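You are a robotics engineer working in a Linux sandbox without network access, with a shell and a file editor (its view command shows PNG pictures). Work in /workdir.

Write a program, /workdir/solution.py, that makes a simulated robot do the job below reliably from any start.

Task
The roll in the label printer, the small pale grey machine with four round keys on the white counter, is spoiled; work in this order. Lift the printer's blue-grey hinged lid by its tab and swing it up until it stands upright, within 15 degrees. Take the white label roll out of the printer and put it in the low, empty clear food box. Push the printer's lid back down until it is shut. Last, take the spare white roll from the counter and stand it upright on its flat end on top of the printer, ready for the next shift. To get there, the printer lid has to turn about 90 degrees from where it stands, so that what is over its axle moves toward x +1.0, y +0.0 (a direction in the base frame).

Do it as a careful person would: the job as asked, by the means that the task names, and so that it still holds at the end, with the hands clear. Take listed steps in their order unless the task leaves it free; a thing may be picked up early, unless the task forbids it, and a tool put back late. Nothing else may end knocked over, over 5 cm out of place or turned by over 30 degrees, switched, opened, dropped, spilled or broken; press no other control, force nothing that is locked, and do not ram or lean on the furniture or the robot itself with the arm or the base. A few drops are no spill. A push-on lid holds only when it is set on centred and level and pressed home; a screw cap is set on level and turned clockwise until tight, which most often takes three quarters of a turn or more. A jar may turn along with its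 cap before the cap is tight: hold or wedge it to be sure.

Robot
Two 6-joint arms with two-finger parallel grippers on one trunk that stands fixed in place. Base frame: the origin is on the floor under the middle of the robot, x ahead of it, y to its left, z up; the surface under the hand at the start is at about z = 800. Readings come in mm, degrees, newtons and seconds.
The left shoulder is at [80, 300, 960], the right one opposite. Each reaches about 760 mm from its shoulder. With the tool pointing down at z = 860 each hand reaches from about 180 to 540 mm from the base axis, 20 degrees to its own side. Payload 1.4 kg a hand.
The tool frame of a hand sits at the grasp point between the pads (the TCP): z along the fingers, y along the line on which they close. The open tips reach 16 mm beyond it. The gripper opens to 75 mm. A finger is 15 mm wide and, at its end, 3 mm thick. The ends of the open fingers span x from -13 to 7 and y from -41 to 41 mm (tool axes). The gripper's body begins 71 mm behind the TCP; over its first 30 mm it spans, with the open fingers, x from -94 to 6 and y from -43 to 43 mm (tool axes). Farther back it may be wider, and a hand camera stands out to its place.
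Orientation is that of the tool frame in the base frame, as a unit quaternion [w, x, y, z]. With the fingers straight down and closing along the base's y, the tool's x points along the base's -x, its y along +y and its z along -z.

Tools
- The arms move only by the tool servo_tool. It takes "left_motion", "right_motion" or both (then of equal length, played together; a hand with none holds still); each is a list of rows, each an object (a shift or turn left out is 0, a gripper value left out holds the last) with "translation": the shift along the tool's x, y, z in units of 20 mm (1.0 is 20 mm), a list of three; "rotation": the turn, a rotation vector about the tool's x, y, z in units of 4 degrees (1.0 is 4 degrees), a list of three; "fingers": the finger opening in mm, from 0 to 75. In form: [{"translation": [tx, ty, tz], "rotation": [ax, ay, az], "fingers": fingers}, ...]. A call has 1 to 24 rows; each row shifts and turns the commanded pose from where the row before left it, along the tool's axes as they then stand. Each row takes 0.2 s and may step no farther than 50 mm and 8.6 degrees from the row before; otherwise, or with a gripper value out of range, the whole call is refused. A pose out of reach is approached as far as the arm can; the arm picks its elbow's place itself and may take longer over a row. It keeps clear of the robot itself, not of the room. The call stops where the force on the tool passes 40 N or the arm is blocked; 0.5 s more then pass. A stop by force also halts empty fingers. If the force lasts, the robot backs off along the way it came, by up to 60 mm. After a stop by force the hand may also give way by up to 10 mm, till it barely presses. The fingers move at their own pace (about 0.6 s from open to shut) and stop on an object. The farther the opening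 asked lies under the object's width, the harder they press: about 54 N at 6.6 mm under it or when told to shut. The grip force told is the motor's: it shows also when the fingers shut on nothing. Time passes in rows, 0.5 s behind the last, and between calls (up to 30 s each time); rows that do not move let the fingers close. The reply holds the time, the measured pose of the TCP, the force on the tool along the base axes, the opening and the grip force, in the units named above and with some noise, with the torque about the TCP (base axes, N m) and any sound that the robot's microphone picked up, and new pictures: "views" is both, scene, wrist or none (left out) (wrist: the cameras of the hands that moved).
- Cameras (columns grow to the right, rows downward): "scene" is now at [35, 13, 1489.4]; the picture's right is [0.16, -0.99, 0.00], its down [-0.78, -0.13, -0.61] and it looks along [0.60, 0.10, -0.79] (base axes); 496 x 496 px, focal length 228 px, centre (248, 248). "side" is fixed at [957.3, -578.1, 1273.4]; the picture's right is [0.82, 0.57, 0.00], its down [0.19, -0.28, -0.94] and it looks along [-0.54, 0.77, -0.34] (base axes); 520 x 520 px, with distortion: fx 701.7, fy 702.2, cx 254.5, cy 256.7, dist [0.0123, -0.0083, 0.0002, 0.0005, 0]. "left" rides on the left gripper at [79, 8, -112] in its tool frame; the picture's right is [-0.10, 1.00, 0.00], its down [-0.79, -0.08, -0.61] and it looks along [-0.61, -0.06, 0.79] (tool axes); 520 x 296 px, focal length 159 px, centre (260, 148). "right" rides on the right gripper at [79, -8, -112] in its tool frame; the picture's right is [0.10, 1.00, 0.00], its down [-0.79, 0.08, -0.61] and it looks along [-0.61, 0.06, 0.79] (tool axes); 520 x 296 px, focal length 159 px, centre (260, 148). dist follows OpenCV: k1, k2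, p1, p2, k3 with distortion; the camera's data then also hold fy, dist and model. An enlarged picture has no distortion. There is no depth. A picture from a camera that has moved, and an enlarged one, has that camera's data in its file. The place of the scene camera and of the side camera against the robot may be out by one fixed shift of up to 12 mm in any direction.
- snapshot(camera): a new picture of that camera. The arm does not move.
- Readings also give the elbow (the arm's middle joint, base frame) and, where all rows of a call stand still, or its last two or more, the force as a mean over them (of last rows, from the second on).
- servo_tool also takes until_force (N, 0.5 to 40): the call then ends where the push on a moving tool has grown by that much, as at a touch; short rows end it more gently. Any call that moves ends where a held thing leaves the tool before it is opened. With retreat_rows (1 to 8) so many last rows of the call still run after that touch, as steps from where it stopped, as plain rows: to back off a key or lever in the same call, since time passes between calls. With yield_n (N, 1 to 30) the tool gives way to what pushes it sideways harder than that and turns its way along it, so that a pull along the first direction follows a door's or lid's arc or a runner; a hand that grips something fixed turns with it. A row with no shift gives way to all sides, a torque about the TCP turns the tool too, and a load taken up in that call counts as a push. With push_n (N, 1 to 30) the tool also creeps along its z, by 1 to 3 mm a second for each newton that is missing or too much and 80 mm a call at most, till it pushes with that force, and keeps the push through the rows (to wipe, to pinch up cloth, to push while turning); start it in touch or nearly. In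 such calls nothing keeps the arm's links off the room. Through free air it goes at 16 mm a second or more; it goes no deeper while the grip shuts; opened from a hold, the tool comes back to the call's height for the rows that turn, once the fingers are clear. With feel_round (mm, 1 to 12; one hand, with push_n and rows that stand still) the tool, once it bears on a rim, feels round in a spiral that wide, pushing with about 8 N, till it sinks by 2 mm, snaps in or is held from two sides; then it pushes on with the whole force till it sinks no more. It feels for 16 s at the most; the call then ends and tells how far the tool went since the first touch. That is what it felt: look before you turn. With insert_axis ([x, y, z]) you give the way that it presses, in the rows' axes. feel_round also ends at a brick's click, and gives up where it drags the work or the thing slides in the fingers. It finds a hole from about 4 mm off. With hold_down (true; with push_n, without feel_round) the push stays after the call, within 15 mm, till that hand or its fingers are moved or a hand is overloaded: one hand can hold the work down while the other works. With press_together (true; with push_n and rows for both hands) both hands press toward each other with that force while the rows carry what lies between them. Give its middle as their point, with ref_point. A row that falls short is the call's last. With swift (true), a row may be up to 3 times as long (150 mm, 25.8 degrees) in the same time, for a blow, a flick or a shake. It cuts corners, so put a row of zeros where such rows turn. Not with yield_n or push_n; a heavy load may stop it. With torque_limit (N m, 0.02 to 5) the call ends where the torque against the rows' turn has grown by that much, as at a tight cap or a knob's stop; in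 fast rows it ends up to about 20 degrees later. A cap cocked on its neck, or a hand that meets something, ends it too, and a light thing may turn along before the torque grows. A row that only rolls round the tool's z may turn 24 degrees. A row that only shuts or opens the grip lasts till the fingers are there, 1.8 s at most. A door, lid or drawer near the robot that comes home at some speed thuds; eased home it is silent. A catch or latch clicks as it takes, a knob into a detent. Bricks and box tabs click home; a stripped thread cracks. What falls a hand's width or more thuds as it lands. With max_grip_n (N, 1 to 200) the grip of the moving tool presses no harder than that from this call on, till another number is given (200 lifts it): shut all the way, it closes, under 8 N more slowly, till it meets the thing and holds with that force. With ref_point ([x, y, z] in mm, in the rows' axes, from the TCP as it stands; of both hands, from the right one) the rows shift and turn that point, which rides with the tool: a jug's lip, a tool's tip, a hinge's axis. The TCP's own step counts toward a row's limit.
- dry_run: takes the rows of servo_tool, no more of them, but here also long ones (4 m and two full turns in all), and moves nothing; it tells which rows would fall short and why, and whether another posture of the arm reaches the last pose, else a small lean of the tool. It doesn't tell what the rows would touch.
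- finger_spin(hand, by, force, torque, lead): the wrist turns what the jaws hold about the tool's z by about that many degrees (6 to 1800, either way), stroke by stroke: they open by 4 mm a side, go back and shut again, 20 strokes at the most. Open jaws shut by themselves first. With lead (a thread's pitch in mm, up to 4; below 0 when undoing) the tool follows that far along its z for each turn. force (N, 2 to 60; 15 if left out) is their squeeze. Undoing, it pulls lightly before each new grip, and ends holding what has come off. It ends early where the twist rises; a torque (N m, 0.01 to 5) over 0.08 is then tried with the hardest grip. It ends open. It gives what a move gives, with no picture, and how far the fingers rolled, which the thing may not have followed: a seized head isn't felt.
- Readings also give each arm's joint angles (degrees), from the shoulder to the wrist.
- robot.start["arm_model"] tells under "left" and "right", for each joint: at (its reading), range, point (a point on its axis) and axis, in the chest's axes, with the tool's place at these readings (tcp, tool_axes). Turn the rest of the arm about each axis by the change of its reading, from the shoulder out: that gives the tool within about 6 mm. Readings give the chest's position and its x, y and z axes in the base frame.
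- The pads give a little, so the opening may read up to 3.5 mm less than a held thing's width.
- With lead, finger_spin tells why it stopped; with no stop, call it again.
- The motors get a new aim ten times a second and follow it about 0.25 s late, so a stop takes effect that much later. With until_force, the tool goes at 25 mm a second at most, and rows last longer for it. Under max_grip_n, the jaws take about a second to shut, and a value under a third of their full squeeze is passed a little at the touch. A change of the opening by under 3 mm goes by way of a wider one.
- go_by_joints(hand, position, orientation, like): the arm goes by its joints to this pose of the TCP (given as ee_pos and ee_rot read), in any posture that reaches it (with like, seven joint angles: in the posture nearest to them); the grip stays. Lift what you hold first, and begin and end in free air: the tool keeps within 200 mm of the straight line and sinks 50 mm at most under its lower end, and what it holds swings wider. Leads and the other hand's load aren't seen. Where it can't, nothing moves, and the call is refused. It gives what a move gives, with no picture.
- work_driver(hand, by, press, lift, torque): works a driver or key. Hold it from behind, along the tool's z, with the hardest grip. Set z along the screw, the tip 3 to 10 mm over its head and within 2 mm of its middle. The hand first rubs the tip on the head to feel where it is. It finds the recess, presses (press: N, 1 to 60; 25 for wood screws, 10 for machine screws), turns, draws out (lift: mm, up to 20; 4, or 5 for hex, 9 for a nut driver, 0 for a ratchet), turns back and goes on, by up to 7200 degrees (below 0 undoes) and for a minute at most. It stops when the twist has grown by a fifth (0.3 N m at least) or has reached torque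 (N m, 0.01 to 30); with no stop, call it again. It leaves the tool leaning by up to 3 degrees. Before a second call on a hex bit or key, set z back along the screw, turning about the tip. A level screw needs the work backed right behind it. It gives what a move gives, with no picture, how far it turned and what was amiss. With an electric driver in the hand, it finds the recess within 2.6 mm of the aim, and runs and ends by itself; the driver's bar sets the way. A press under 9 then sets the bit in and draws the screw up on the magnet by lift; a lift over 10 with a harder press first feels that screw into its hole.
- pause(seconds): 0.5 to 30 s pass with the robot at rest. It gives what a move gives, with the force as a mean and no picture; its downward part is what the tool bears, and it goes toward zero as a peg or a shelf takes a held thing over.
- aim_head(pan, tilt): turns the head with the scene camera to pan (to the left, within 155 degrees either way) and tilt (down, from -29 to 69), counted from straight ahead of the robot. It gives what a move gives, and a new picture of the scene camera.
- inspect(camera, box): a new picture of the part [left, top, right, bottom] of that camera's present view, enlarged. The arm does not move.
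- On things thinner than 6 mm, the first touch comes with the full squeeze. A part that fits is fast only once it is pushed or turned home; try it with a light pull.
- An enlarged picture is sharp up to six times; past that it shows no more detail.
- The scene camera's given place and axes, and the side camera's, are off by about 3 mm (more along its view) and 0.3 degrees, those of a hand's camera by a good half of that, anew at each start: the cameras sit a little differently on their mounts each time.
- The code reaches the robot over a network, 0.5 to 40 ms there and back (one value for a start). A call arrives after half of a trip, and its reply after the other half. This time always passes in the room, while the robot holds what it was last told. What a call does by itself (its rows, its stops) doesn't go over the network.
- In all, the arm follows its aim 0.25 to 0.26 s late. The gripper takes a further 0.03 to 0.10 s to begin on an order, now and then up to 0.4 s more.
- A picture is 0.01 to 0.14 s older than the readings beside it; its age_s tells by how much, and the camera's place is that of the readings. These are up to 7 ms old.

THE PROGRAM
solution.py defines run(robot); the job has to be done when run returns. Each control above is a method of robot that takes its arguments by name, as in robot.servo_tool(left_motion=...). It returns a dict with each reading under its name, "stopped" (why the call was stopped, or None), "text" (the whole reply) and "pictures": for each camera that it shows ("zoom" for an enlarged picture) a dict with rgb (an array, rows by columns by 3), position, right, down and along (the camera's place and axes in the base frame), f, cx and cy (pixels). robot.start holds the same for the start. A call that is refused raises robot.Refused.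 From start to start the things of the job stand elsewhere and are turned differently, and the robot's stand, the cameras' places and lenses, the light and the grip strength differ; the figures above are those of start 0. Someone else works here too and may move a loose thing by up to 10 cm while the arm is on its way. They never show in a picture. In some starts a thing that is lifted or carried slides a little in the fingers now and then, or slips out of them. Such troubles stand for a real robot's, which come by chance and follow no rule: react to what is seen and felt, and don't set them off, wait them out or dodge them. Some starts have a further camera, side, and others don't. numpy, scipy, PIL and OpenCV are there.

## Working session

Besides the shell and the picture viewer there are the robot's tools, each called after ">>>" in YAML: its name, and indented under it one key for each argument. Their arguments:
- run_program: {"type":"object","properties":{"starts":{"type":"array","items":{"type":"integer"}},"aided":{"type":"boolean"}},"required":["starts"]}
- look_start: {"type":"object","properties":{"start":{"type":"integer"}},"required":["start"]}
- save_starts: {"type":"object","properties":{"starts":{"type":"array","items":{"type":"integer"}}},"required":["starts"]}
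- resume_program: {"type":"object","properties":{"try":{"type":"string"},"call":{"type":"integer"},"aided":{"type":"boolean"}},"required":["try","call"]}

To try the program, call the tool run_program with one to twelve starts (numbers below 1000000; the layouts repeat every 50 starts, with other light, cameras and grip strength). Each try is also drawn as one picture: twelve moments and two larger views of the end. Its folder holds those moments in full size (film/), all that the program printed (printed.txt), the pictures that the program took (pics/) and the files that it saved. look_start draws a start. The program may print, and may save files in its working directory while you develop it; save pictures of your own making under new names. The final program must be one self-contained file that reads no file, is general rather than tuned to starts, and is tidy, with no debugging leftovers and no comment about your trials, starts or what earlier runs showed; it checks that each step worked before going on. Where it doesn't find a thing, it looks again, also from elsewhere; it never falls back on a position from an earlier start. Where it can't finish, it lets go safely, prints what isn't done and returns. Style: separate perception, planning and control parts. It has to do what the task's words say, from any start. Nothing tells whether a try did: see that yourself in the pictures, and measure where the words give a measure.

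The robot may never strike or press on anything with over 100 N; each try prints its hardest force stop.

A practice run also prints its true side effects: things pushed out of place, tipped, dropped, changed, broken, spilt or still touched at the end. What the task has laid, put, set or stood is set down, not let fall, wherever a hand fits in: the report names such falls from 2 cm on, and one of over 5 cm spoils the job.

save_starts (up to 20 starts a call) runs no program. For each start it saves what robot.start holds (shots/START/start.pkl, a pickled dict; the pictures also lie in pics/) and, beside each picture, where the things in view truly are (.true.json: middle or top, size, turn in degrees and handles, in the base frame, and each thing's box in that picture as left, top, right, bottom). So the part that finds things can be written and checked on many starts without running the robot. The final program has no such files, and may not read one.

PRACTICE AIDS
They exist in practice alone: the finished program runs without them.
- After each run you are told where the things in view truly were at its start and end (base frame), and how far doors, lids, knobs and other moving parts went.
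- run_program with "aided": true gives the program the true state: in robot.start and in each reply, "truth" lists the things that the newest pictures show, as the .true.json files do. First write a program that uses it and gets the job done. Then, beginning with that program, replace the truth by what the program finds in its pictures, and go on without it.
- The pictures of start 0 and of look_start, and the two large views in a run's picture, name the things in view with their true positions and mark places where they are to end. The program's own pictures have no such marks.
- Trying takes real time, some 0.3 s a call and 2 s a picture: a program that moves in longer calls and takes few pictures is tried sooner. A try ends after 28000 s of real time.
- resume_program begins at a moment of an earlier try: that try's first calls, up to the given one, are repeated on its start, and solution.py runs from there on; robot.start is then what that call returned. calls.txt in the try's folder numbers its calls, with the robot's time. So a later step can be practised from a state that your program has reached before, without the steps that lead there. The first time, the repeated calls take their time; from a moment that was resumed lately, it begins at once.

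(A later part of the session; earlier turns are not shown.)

View /workdir/view/a.png

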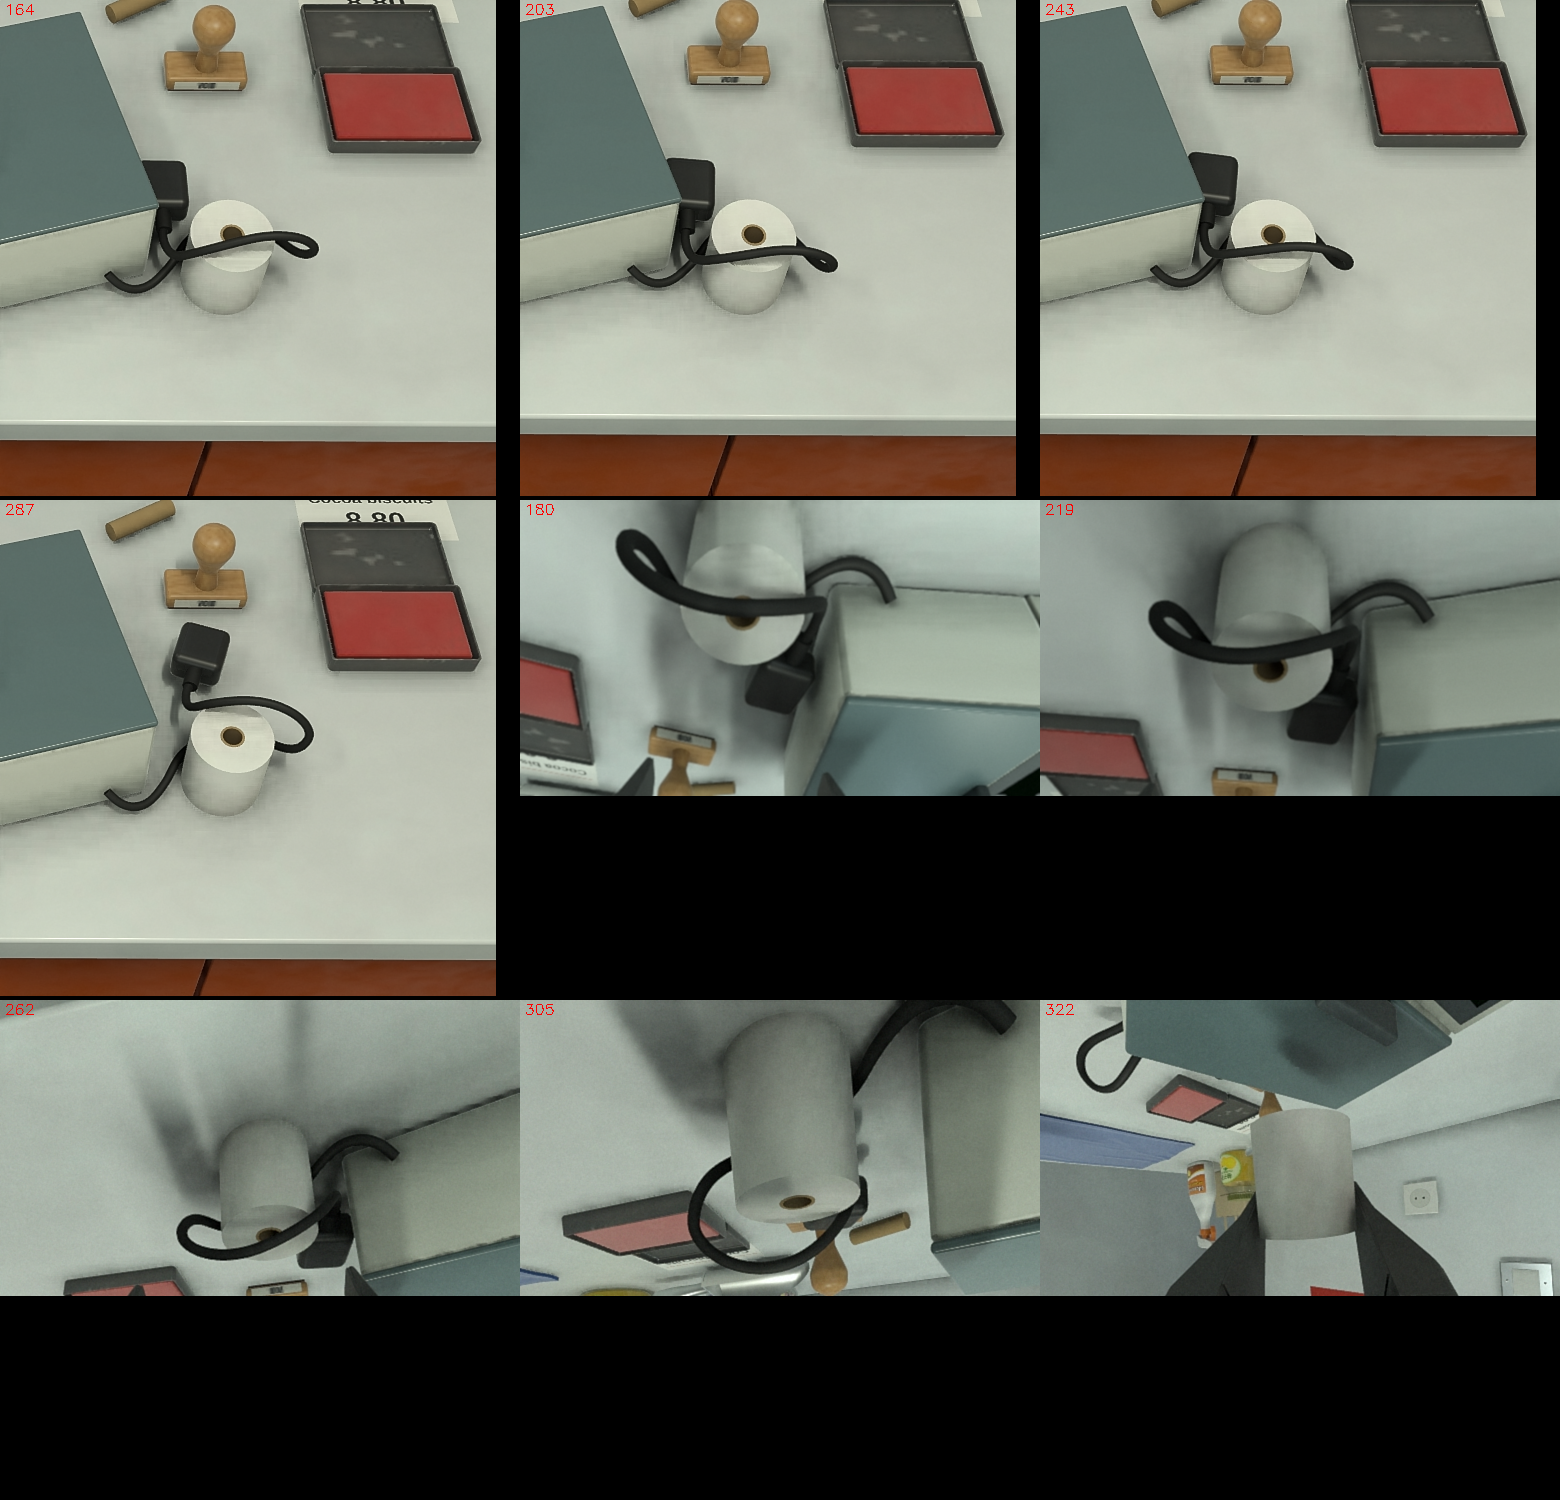

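```bash
cd /workdir; cat src/00_head.py src/10_things.py; python3 -m pyflakes solution.py 2>&1 | head; grep -n -i -E "start [0-9]|trial|debug|truth|open\(|pickle|TODO|layout" solution.py
```

```text
"""Change the roll of a label printer with two arms.

Parts: geometry and kinematics, perception, planning, control, and the job itself.
Lengths are in mm and angles in degrees. The world frame is the base frame as the scene
camera sees it; each arm is calibrated into that frame by looking at the printer's key panel.
"""
import copy
import math
from collections import namedtuple
from functools import partial

import cv2
import numpy as np
from scipy.optimize import least_squares
from scipy.spatial import KDTree
from scipy.spatial.transform import Rotation


class Trouble(Exception):
    """A step could not be done."""


# ======================================================================================
# Geometry
# ======================================================================================

X, Y, Z = np.eye(3)
SIDES = {"left": 1, "right": -1}


def vec(*values):
    return np.array(values, float)


def points_of(x, y, z):
    return np.stack(np.broadcast_arrays(x, y, z), -1).astype(float)


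def unit(v):
    return v / (np.linalg.norm(v, axis=-1, keepdims=True) + 1e-12)


def turn(rotvec):
    """Rotation matrices from rotation vectors in degrees."""
    rotvec = np.asarray(rotvec, float)
    flat = Rotation.from_rotvec(rotvec.reshape(-1, 3), degrees=True).as_matrix()
    return flat.reshape(rotvec.shape[:-1] + (3, 3))


def about(axis, angle):
    """Rotation matrices about one axis, for an array of angles."""
    angle, cross = np.radians(angle)[..., None, None], np.cross(np.eye(3), axis)
    return np.eye(3) + np.sin(angle) * cross + (1 - np.cos(angle)) * (cross @ cross)


def facing(axis, toward):
    """Axes with z along the axis and x as near as can be to a direction."""
    y = unit(np.cross(axis, toward))
    return np.stack(np.broadcast_arrays(np.cross(y, axis), y, axis), -1)


def rotvec_of(R):
    return Rotation.from_matrix(R).as_rotvec(degrees=True)


def apply(R, v):
    return np.einsum("...ij,...j->...i", R, v)


def bearing(v):
    return np.degrees(np.arctan2(v[..., 1], v[..., 0]))


class Pose(namedtuple("Pose", "p R")):
    """A rigid frame, or an array of frames."""

    def __mul__(self, other):
        return Pose(self.at(other.p), self.R @ other.R)

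    def inverse(self):
        back = np.swapaxes(self.R, -1, -2)
        return Pose(-apply(back, self.p), back)

    def at(self, point):
        return self.p + apply(self.R, point)

    def local(self, point):
        return self.inverse().at(point)

    def carry(self, points):
        """A list of points placed by every frame of the array."""
        return self.p[..., None, :] + points @ np.swapaxes(self.R, -1, -2)

    def shifted(self, shift):
        return Pose(self.p + shift, self.R)

    def pick(self, index):
        return Pose(self.p[index], self.R[index])

    def toward(self, other, share):
        return Pose(self.p + (other.p - self.p) * share,
                    self.R @ turn(rotvec_of(self.R.T @ other.R) * share))

    def gap(self, other):
        """Distance and angle to another frame."""
        return np.linalg.norm(other.p - self.p), np.linalg.norm(rotvec_of(self.R.T @ other.R))


WORLD = Pose(np.zeros(3), np.eye(3))


def stack(poses):
    return Pose(np.array([q.p for q in poses]), np.array([q.R for q in poses]))


def unstack(poses):
    return [Pose(p, R) for p, R in zip(*poses)]


def standing(x, y, z, heading=0.0):
    """Upright frames."""
    x, y, z, heading = np.broadcast_arrays(x, y, z, heading)
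    return Pose(points_of(x, y, z), about(Z, heading))


def levelled(pose):
    return standing(*pose.p, bearing(pose.R[:, 0]))


def tool_axes(heading, tilt, roll=0.0):
    """The tool pointing down, then tilted toward the heading, then rolled about itself."""
    return about(Z, heading) @ about(-Y, tilt) @ np.diag([-1.0, 1.0, -1.0]) @ about(Z, roll)


# ======================================================================================
# Kinematics
# ======================================================================================

UPPER_ARM, FOREARM, FOREARM_BEND, WRIST_LINK = 264.0, 252.2, math.radians(13.76), 74.0
SHOULDER_OFFSET, HAND_LENGTH, HAND_OFFSET = 20.0, 166.4, 44.0
JOINT_LOW = vec(-148, -88, 2, -88, 2, -118)
JOINT_HIGH = vec(173, 118, 175, 88, 178, 118)
LEAST_ELBOW = 19.0


def arm_foot(side):
    return vec(60, 300 * SIDES[side], 960)


def arm_plane(azimuth):
    """The normal of the arm's plane, and the direction in it at an angle from straight up."""
    out = np.stack([np.cos(azimuth), np.sin(azimuth), 0 * azimuth], -1)
    return np.cross(Z, out), lambda a: np.sin(a)[..., None] * out + np.cos(a)[..., None] * Z


def skeleton(side, joints):
    """Shoulder, elbow, wrist pitch and wrist yaw points, and the tool's pose."""
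    sign, q = SIDES[side], np.moveaxis(np.radians(joints), -1, 0)
    normal, along = arm_plane(-sign * q[0])
    pitch = q[1] + q[2] + q[3]
    shoulder = arm_foot(side) + SHOULDER_OFFSET * along(0 * pitch + math.pi / 2)
    elbow = shoulder + UPPER_ARM * along(q[1])
    wrist = elbow + FOREARM * along(q[1] + q[2] - FOREARM_BEND)
    hand = wrist + WRIST_LINK * along(pitch)
    yaw, roll = (sign * (q[4] - math.pi / 2))[..., None], (-sign * q[5])[..., None]
    z, under = np.cos(yaw) * along(pitch) + np.sin(yaw) * normal, along(pitch + math.pi / 2)
    x = np.cos(roll) * under + np.sin(roll) * np.cross(z, under)
    tool = Pose(hand + HAND_LENGTH * z + HAND_OFFSET * x, np.stack([x, np.cross(z, x), z], -1))
    return np.stack([shoulder, elbow, wrist, hand], -2), tool


def forward(side, joints):
    return skeleton(side, joints)[1]


def inverse(side, tool):
    """Joint angles for tool poses, and how many mm the arm could still stretch."""
    sign, x, z = SIDES[side], tool.R[..., :, 0], tool.R[..., :, 2]
    hand = tool.p - HAND_LENGTH * z - HAND_OFFSET * x - arm_foot(side)
    azimuth = np.arctan2(hand[..., 1], hand[..., 0])
    normal, along = arm_plane(azimuth)
    outward = (z * along(0 * azimuth + math.pi / 2)).sum(-1)
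    pitch = (np.arctan2(outward, z[..., 2]) + math.pi / 4) % (2 * math.pi) - math.pi / 4
    out = np.hypot(hand[..., 0], hand[..., 1]) - SHOULDER_OFFSET - WRIST_LINK * np.sin(pitch)
    up = hand[..., 2] - WRIST_LINK * np.cos(pitch)
    span = np.hypot(out, up)
    bend = np.arccos(np.clip((span ** 2 - UPPER_ARM ** 2 - FOREARM ** 2) / (2 * UPPER_ARM * FOREARM), -1, 1))
    lean = np.arctan2(out, up) - np.arctan2(FOREARM * np.sin(bend), UPPER_ARM + FOREARM * np.cos(bend))
    under = along(pitch + math.pi / 2)
    roll = np.arctan2((x * np.cross(z, under)).sum(-1), (x * under).sum(-1))
    yaw = math.pi / 2 + sign * np.arcsin(np.clip((z * normal).sum(-1), -1, 1))
    elbow = bend + FOREARM_BEND
    joints = np.stack([-sign * azimuth, lean, elbow, pitch - lean - elbow, yaw, -sign * roll], -1)
    return np.degrees(joints), UPPER_ARM + FOREARM - span


def within_reach(side, tool):
    """The pose itself, or one near it that the arm can take."""
    joints = inverse(side, tool)[0]
    lack = max(0.0, LEAST_ELBOW - joints[2])
    return forward(side, np.clip(joints + lack * vec(0, -0.5, 1, -0.5, 0, 0), JOINT_LOW, JOINT_HIGH))


class ArmModel:
    """Maps an arm's readings to the world: joint offsets, a shift, and sag at the shoulder."""

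    PRIOR_MEAN = vec(0, 0, 0, 0, 0, 0, 0, 0, 0, 0.7)
    PRIOR_SPREAD = vec(0.7, 0.7, 1.0, 2.5, 2.0, 2.5, 14, 14, 8, 0.4)

    def __init__(self, side):
        self.side, self.errors, self.sightings = side, self.PRIOR_MEAN.copy(), []

    @staticmethod
    def _offsets(joints, errors):
        links = np.cumsum(np.radians(joints[..., 1:4]), -1) - vec(0, FOREARM_BEND, 0)
        load = np.sin(links) @ vec(0.45, 0.35, 0.2)
        return errors[:6] + (errors[9] * load)[..., None] * vec(0, 1, 0, 0, 0, 0)

    def pose(self, joints, errors=None):
        errors = self.errors if errors is None else errors
        return forward(self.side, joints + self._offsets(joints, errors)).shifted(errors[6:9])

    def joints(self, tool):
        """Joint readings that put the tool at world poses, and the stretch left."""
        joints, spare = inverse(self.side, tool.shifted(-self.errors[6:9]))
        return joints - self._offsets(joints, self.errors), spare

    def freedom(self, tool):
        """How far the poses are from the arm's limits, in degrees or mm; negative beyond them."""
        joints, spare = self.joints(tool)
        inside = np.minimum(joints - JOINT_LOW, JOINT_HIGH - joints).min(-1)
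        return np.minimum(inside, spare * 0.5 - 1)

    def to_world(self, reading):
        return self.pose(inverse(self.side, reading)[0])

    def to_reading(self, tool):
        return forward(self.side, self.joints(tool)[0])

    def learn(self, reading, in_tool, in_world, covariance):
        """Refit to one more sighting of a landmark, known in the world and seen from the tool."""
        weight = np.linalg.inv(np.linalg.cholesky(covariance + np.diag([0.6] * 3 + [0.25] * 3) ** 2))
        self.sightings.append((inverse(self.side, reading)[0], in_tool, in_world, weight))
        fit = least_squares(self._misfit, self.errors, loss="soft_l1", f_scale=2.0, x_scale=self.PRIOR_SPREAD)
        self.errors = fit.x

    def _misfit(self, errors):
        parts = [(errors - self.PRIOR_MEAN) / self.PRIOR_SPREAD]
        for joints, in_tool, in_world, weight in self.sightings:
            off = in_world.inverse() * self.pose(joints, errors) * in_tool
            parts.append(weight @ np.concatenate([off.p, rotvec_of(off.R)]))
        return np.concatenate(parts)


# ======================================================================================
# The things of the job
# ======================================================================================

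COUNTER = 800.0
CLUTTER_HEIGHT = 80.0

# The printer's frame: origin in the middle of its key panel, x toward the hinge, z up.
PANEL_HEIGHT = COUNTER + 85.0
HINGE = vec(166, 0, 3)
PRINTER_MIDDLE = vec(43, 0, 0)
HALF_WIDTH = 85.0
FRONT, BAY_START, OUTLET_FRONT = -56.0, 55.0, -80.0
PANEL = (-49.1, 48.4, 78.0)                 # the dark plate: from x, to x, half width
DISPLAY = (12.6, 37.8, 5.3, 70.9)           # each window: from x, to x, from |y|, to |y|
KEY_X, KEY_YS, KEY_TOP = -17.0, (-56.25, -18.75, 18.75, 56.25), 3.3
KEY_RING = (8.1, 10.35)
BAY_FRONT, BAY_BACK, BAY_SIDE = 60.0, 160.0, 79.0
BAY_FLOOR, POCKET_FLOOR = -50.0, -73.0      # the roll lies in a pocket
SHELF_TOP, SHELF_EDGE = -39.5, 31.5         # and a shelf is at each end of it
CRADLE = Pose(vec(110.5, 0, -46), about(X, -90.0))      # a roll's frame has z along its axis

# The lid's frame: origin on the hinge, axes as the printer's while the lid is shut.
LID_LENGTH, LID_UNDER, LID_TOP = 110.0, -3.0, 1.0
TAB_X, TAB_HALF_THICK, TAB_HALF_WIDTH, TAB_TOP = -104.0, 4.0, 25.0, 20.0
UPRIGHT = 90.0

ROLL_RADIUS, ROLL_LENGTH, CORE_RADIUS = 27.0, 58.0, 8.0

# The box's frame: origin in the middle of its foot, x along its length. Half length, half width, height.
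BOX_RIM, BOX_MOUTH, BOX_FOOT = vec(81, 45, 60), vec(76, 40, 60), vec(69, 34, 2)
BOX_CORNER, BOX_FLOOR = 19.0, 4.0

# The hand, in the tool's frame.
OPEN, FINGER_TIP = 75.0, 14.0
HAND_CAMERA = vec(79, 0, -112)
FINGER_OUTLINE = [(6.5, 14, 3), (-7, 14, 3), (-20, 0, 4.5), (-33, -15, 6), (-50, -34, 14), (-80, -52, 22),
                  (-96, -57, 25), (-96, -68, 25), (6.5, -68, 25), (6.5, -54, 24), (6.5, -15, 6)]  # x, z, thickness


def resting_rolls(x, y, level, heading=None):
    """Rolls on a level surface: standing, or lying with their axis along a heading."""
    if heading is None:
        return standing(x, y, level + ROLL_LENGTH / 2)
    return standing(x, y, level + ROLL_RADIUS, heading) * Pose(np.zeros(3), about(Y, 90.0))


def rolls_in_bay(x, y, axis):
    """Rolls in the printer's frame, lowered with these axes until they touch something."""
    rolls = Pose(points_of(x, y, 0), facing(axis, X))
    rings = ([(ROLL_RADIUS, z) for z in np.linspace(-0.5, 0.5, 13) * ROLL_LENGTH]
             + [(radius, z * ROLL_LENGTH) for radius in (5, 11, 17, 22) for z in (-0.5, 0.5)])
    skin = np.concatenate([apply(about(Z, np.arange(0, 360, 22.5)), vec(radius, 0, z)) for radius, z in rings])
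    x, y, z = np.moveaxis(rolls.carry(skin), -1, 0)
    ground = np.select([(x < BAY_FRONT) | (x > BAY_BACK) | (abs(y) > BAY_SIDE), abs(y) > SHELF_EDGE,
                        abs(x - CRADLE.p[0]) > ROLL_RADIUS + 3], [0, SHELF_TOP, BAY_FLOOR], POCKET_FLOOR)
    return rolls.shifted((ground - z).max(-1, keepdims=True) * Z)


def block_corners(low, high):
    return np.array([(x, y, z) for x in (low[0], high[0]) for y in (low[1], high[1]) for z in (low[2], high[2])], float)


def region(centre, reach, height=ROLL_LENGTH):
    """Corners of a square on a level surface, and of the space above it."""
    return centre + block_corners((-reach, -reach, 0), (reach, reach, height))


def on_counter(pose):
    return standing(*pose.p[:2], COUNTER, bearing(pose.R[:, 0]))


def is_upright(roll):
    return abs(roll.R[2, 2]) > 0.95


def foot_of(roll):
    return roll.p - (ROLL_LENGTH / 2 if is_upright(roll) else ROLL_RADIUS) * Z


def over_printer(printer, points, start=FRONT, end=HINGE[0]):
    x, y, _ = np.moveaxis(printer.local(points), -1, 0)
    return (start < x) & (x < end) & (abs(y) < HALF_WIDTH)


def over_box(box, points):
    return (abs(box.local(points)[..., :2]) < BOX_MOUTH[:2]).all(-1)


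def in_bay(printer, point):
    return over_printer(printer, point, BAY_START) and COUNTER + 6 < point[2] < PANEL_HEIGHT


def same_place(first, second, axis):
    """Whether a thing has neither moved nor turned the given axis of its own."""
    return np.linalg.norm((first.p - second.p)[:2]) < 8 and abs(first.R[:, axis] @ second.R[:, axis]) > 0.99


def lid_frame(printer, angle):
    angle = np.asarray(angle, float)
    return printer * Pose(HINGE + 0 * angle[..., None], about(Y, angle))


PRINTER_CORNERS = block_corners((OUTLET_FRONT, -HALF_WIDTH, COUNTER - PANEL_HEIGHT), (HINGE[0], HALF_WIDTH, KEY_TOP))
FRONT_CORNERS = block_corners((FRONT, -HALF_WIDTH, COUNTER - PANEL_HEIGHT), (BAY_FRONT, HALF_WIDTH, 0))
LID_CORNERS = block_corners((-LID_LENGTH, -HALF_WIDTH, LID_UNDER), (0, HALF_WIDTH, TAB_TOP))
BOX_CORNERS = block_corners(-BOX_RIM * vec(1, 1, 0), BOX_RIM)


python3.13: No module named pyflakes
1680:    def in_the_open(self, eye, points, clearance):
1688:        return find_box(view, centre, reach, lambda boxes: self.in_the_open(view.camera.p, boxes.p + 50 * Z, 36))
1705:        possible = np.where(rolls.p[:, 2] > PANEL_HEIGHT, top, self.in_the_open(eye, rolls.p, 20))
```

```bash
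cd /workdir; python3 - <<'EOF'
import ast,re,collections
s=open('solution.py').read(); t=ast.parse(s)
words=collections.Counter(re.findall(r'[A-Za-z_][A-Za-z_0-9]*',s))
names=[]
for n in ast.walk(t):
    if isinstance(n,(ast.FunctionDef,ast.ClassDef)): names.append(n.name)
    if isinstance(n,ast.Name) and isinstance(n.ctx,ast.Store): names.append(n.id)
    if isinstance(n,ast.alias): names.append((n.asname or n.name).split('.')[0])
print(sorted({n for n in names if words[n]<2}))
EOF
grep -n "#" solution.py | grep -v "# ====" | cut -c1-150 | tail -70 | head -45
```

```text
['__mul__', 'run']
24:# Geometry
136:# Kinematics
256:# The things of the job
262:# The printer's frame: origin in the middle of its key panel, x toward the hinge, z up.
268:PANEL = (-49.1, 48.4, 78.0)                 # the dark plate: from x, to x, half width
269:DISPLAY = (12.6, 37.8, 5.3, 70.9)           # each window: from x, to x, from |y|, to |y|
273:BAY_FLOOR, POCKET_FLOOR = -50.0, -73.0      # the roll lies in a pocket
274:SHELF_TOP, SHELF_EDGE = -39.5, 31.5         # and a shelf is at each end of it
275:CRADLE = Pose(vec(110.5, 0, -46), about(X, -90.0))      # a roll's frame has z along its axis
277:# The lid's frame: origin on the hinge, axes as the printer's while the lid is shut.
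284:# The box's frame: origin in the middle of its foot, x along its length. Half length, half width, height.
288:# The hand, in the tool's frame.
292:                  (-96, -57, 25), (-96, -68, 25), (6.5, -68, 25), (6.5, -54, 24), (6.5, -15, 6)]  # x, z, thickness
365:# Perception
418:# ---- Edge models: rows of (point, tangent, direction toward the brighter side) ----
510:# ---- The printer ----
575:# ---- Pale things on a pale counter: matching outlines to the directions of edges ----
577:# Points and tangents of a thing's edges, how much each counts, rows of points on its faces along which
578:# the shade is even, and at each point the direction toward the darker side, or zero if neither is.
581:SURE, LIKELY = 0.72, 0.53           # scores that end a search
582:EXPECTED, KNOWN = 0.42, 0.3         # scores that will do where the thing should be, or is known to be
901:# Planning
904:# ---- What is in the way ----
929:        Solid(WORLD, (-200, -420, 0), (150, 420, 950), 30),         # the robot's shoulders
930:        Solid(WORLD, (-200, -80, 0), (120, 80, 1700), 30)]          # and its neck
986:# ---- The shape of the hand and of what it holds ----
1007:# A stretch of motion: tool poses (samples by steps), the fingers' opening, what to keep clear of,
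1008:# and the frame of a held roll in the tool.
1086:# ---- Getting about ----
1126:# ---- The lid ----
1199:# ---- The rolls ----
1201:# The roll's frame in the tool, its width there, how poor the hold is, and how near to none at all.
1203:# A kind of hold as a function of some values, the bounds of these, and the opening to approach with.
1205:# A place for a roll: a frame on the surface, how far off it the roll may be, whether it is to stand,
1206:# and from how high it is lowered.
1346:# ---- Sliding the printer, where its bay is out of reach ----
1391:# Control
1434:        self.command = self.reading()       # the servo's own aim, in the readings' frame
1435:        self.aim = self.pose()              # where the tool should be, in the world
1436:        self.trim = np.zeros(3)             # lead of the command that makes up for friction
1438:        self.hold = None                    # how it holds a roll
1439:        self.way_out = []                   # poses that lead back to free air
1553:# The workplace: getting about and looking
1557:TILES = [(MIDDLE + y * Y, 180) for y in (0, 320, -320)]             # centre and reach of each
1560:CALIBRATION_TURNS = ((0, 30, 0), (-30, 15, 35), (25, 45, -35))      # heading, tilt and roll of the tool
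```

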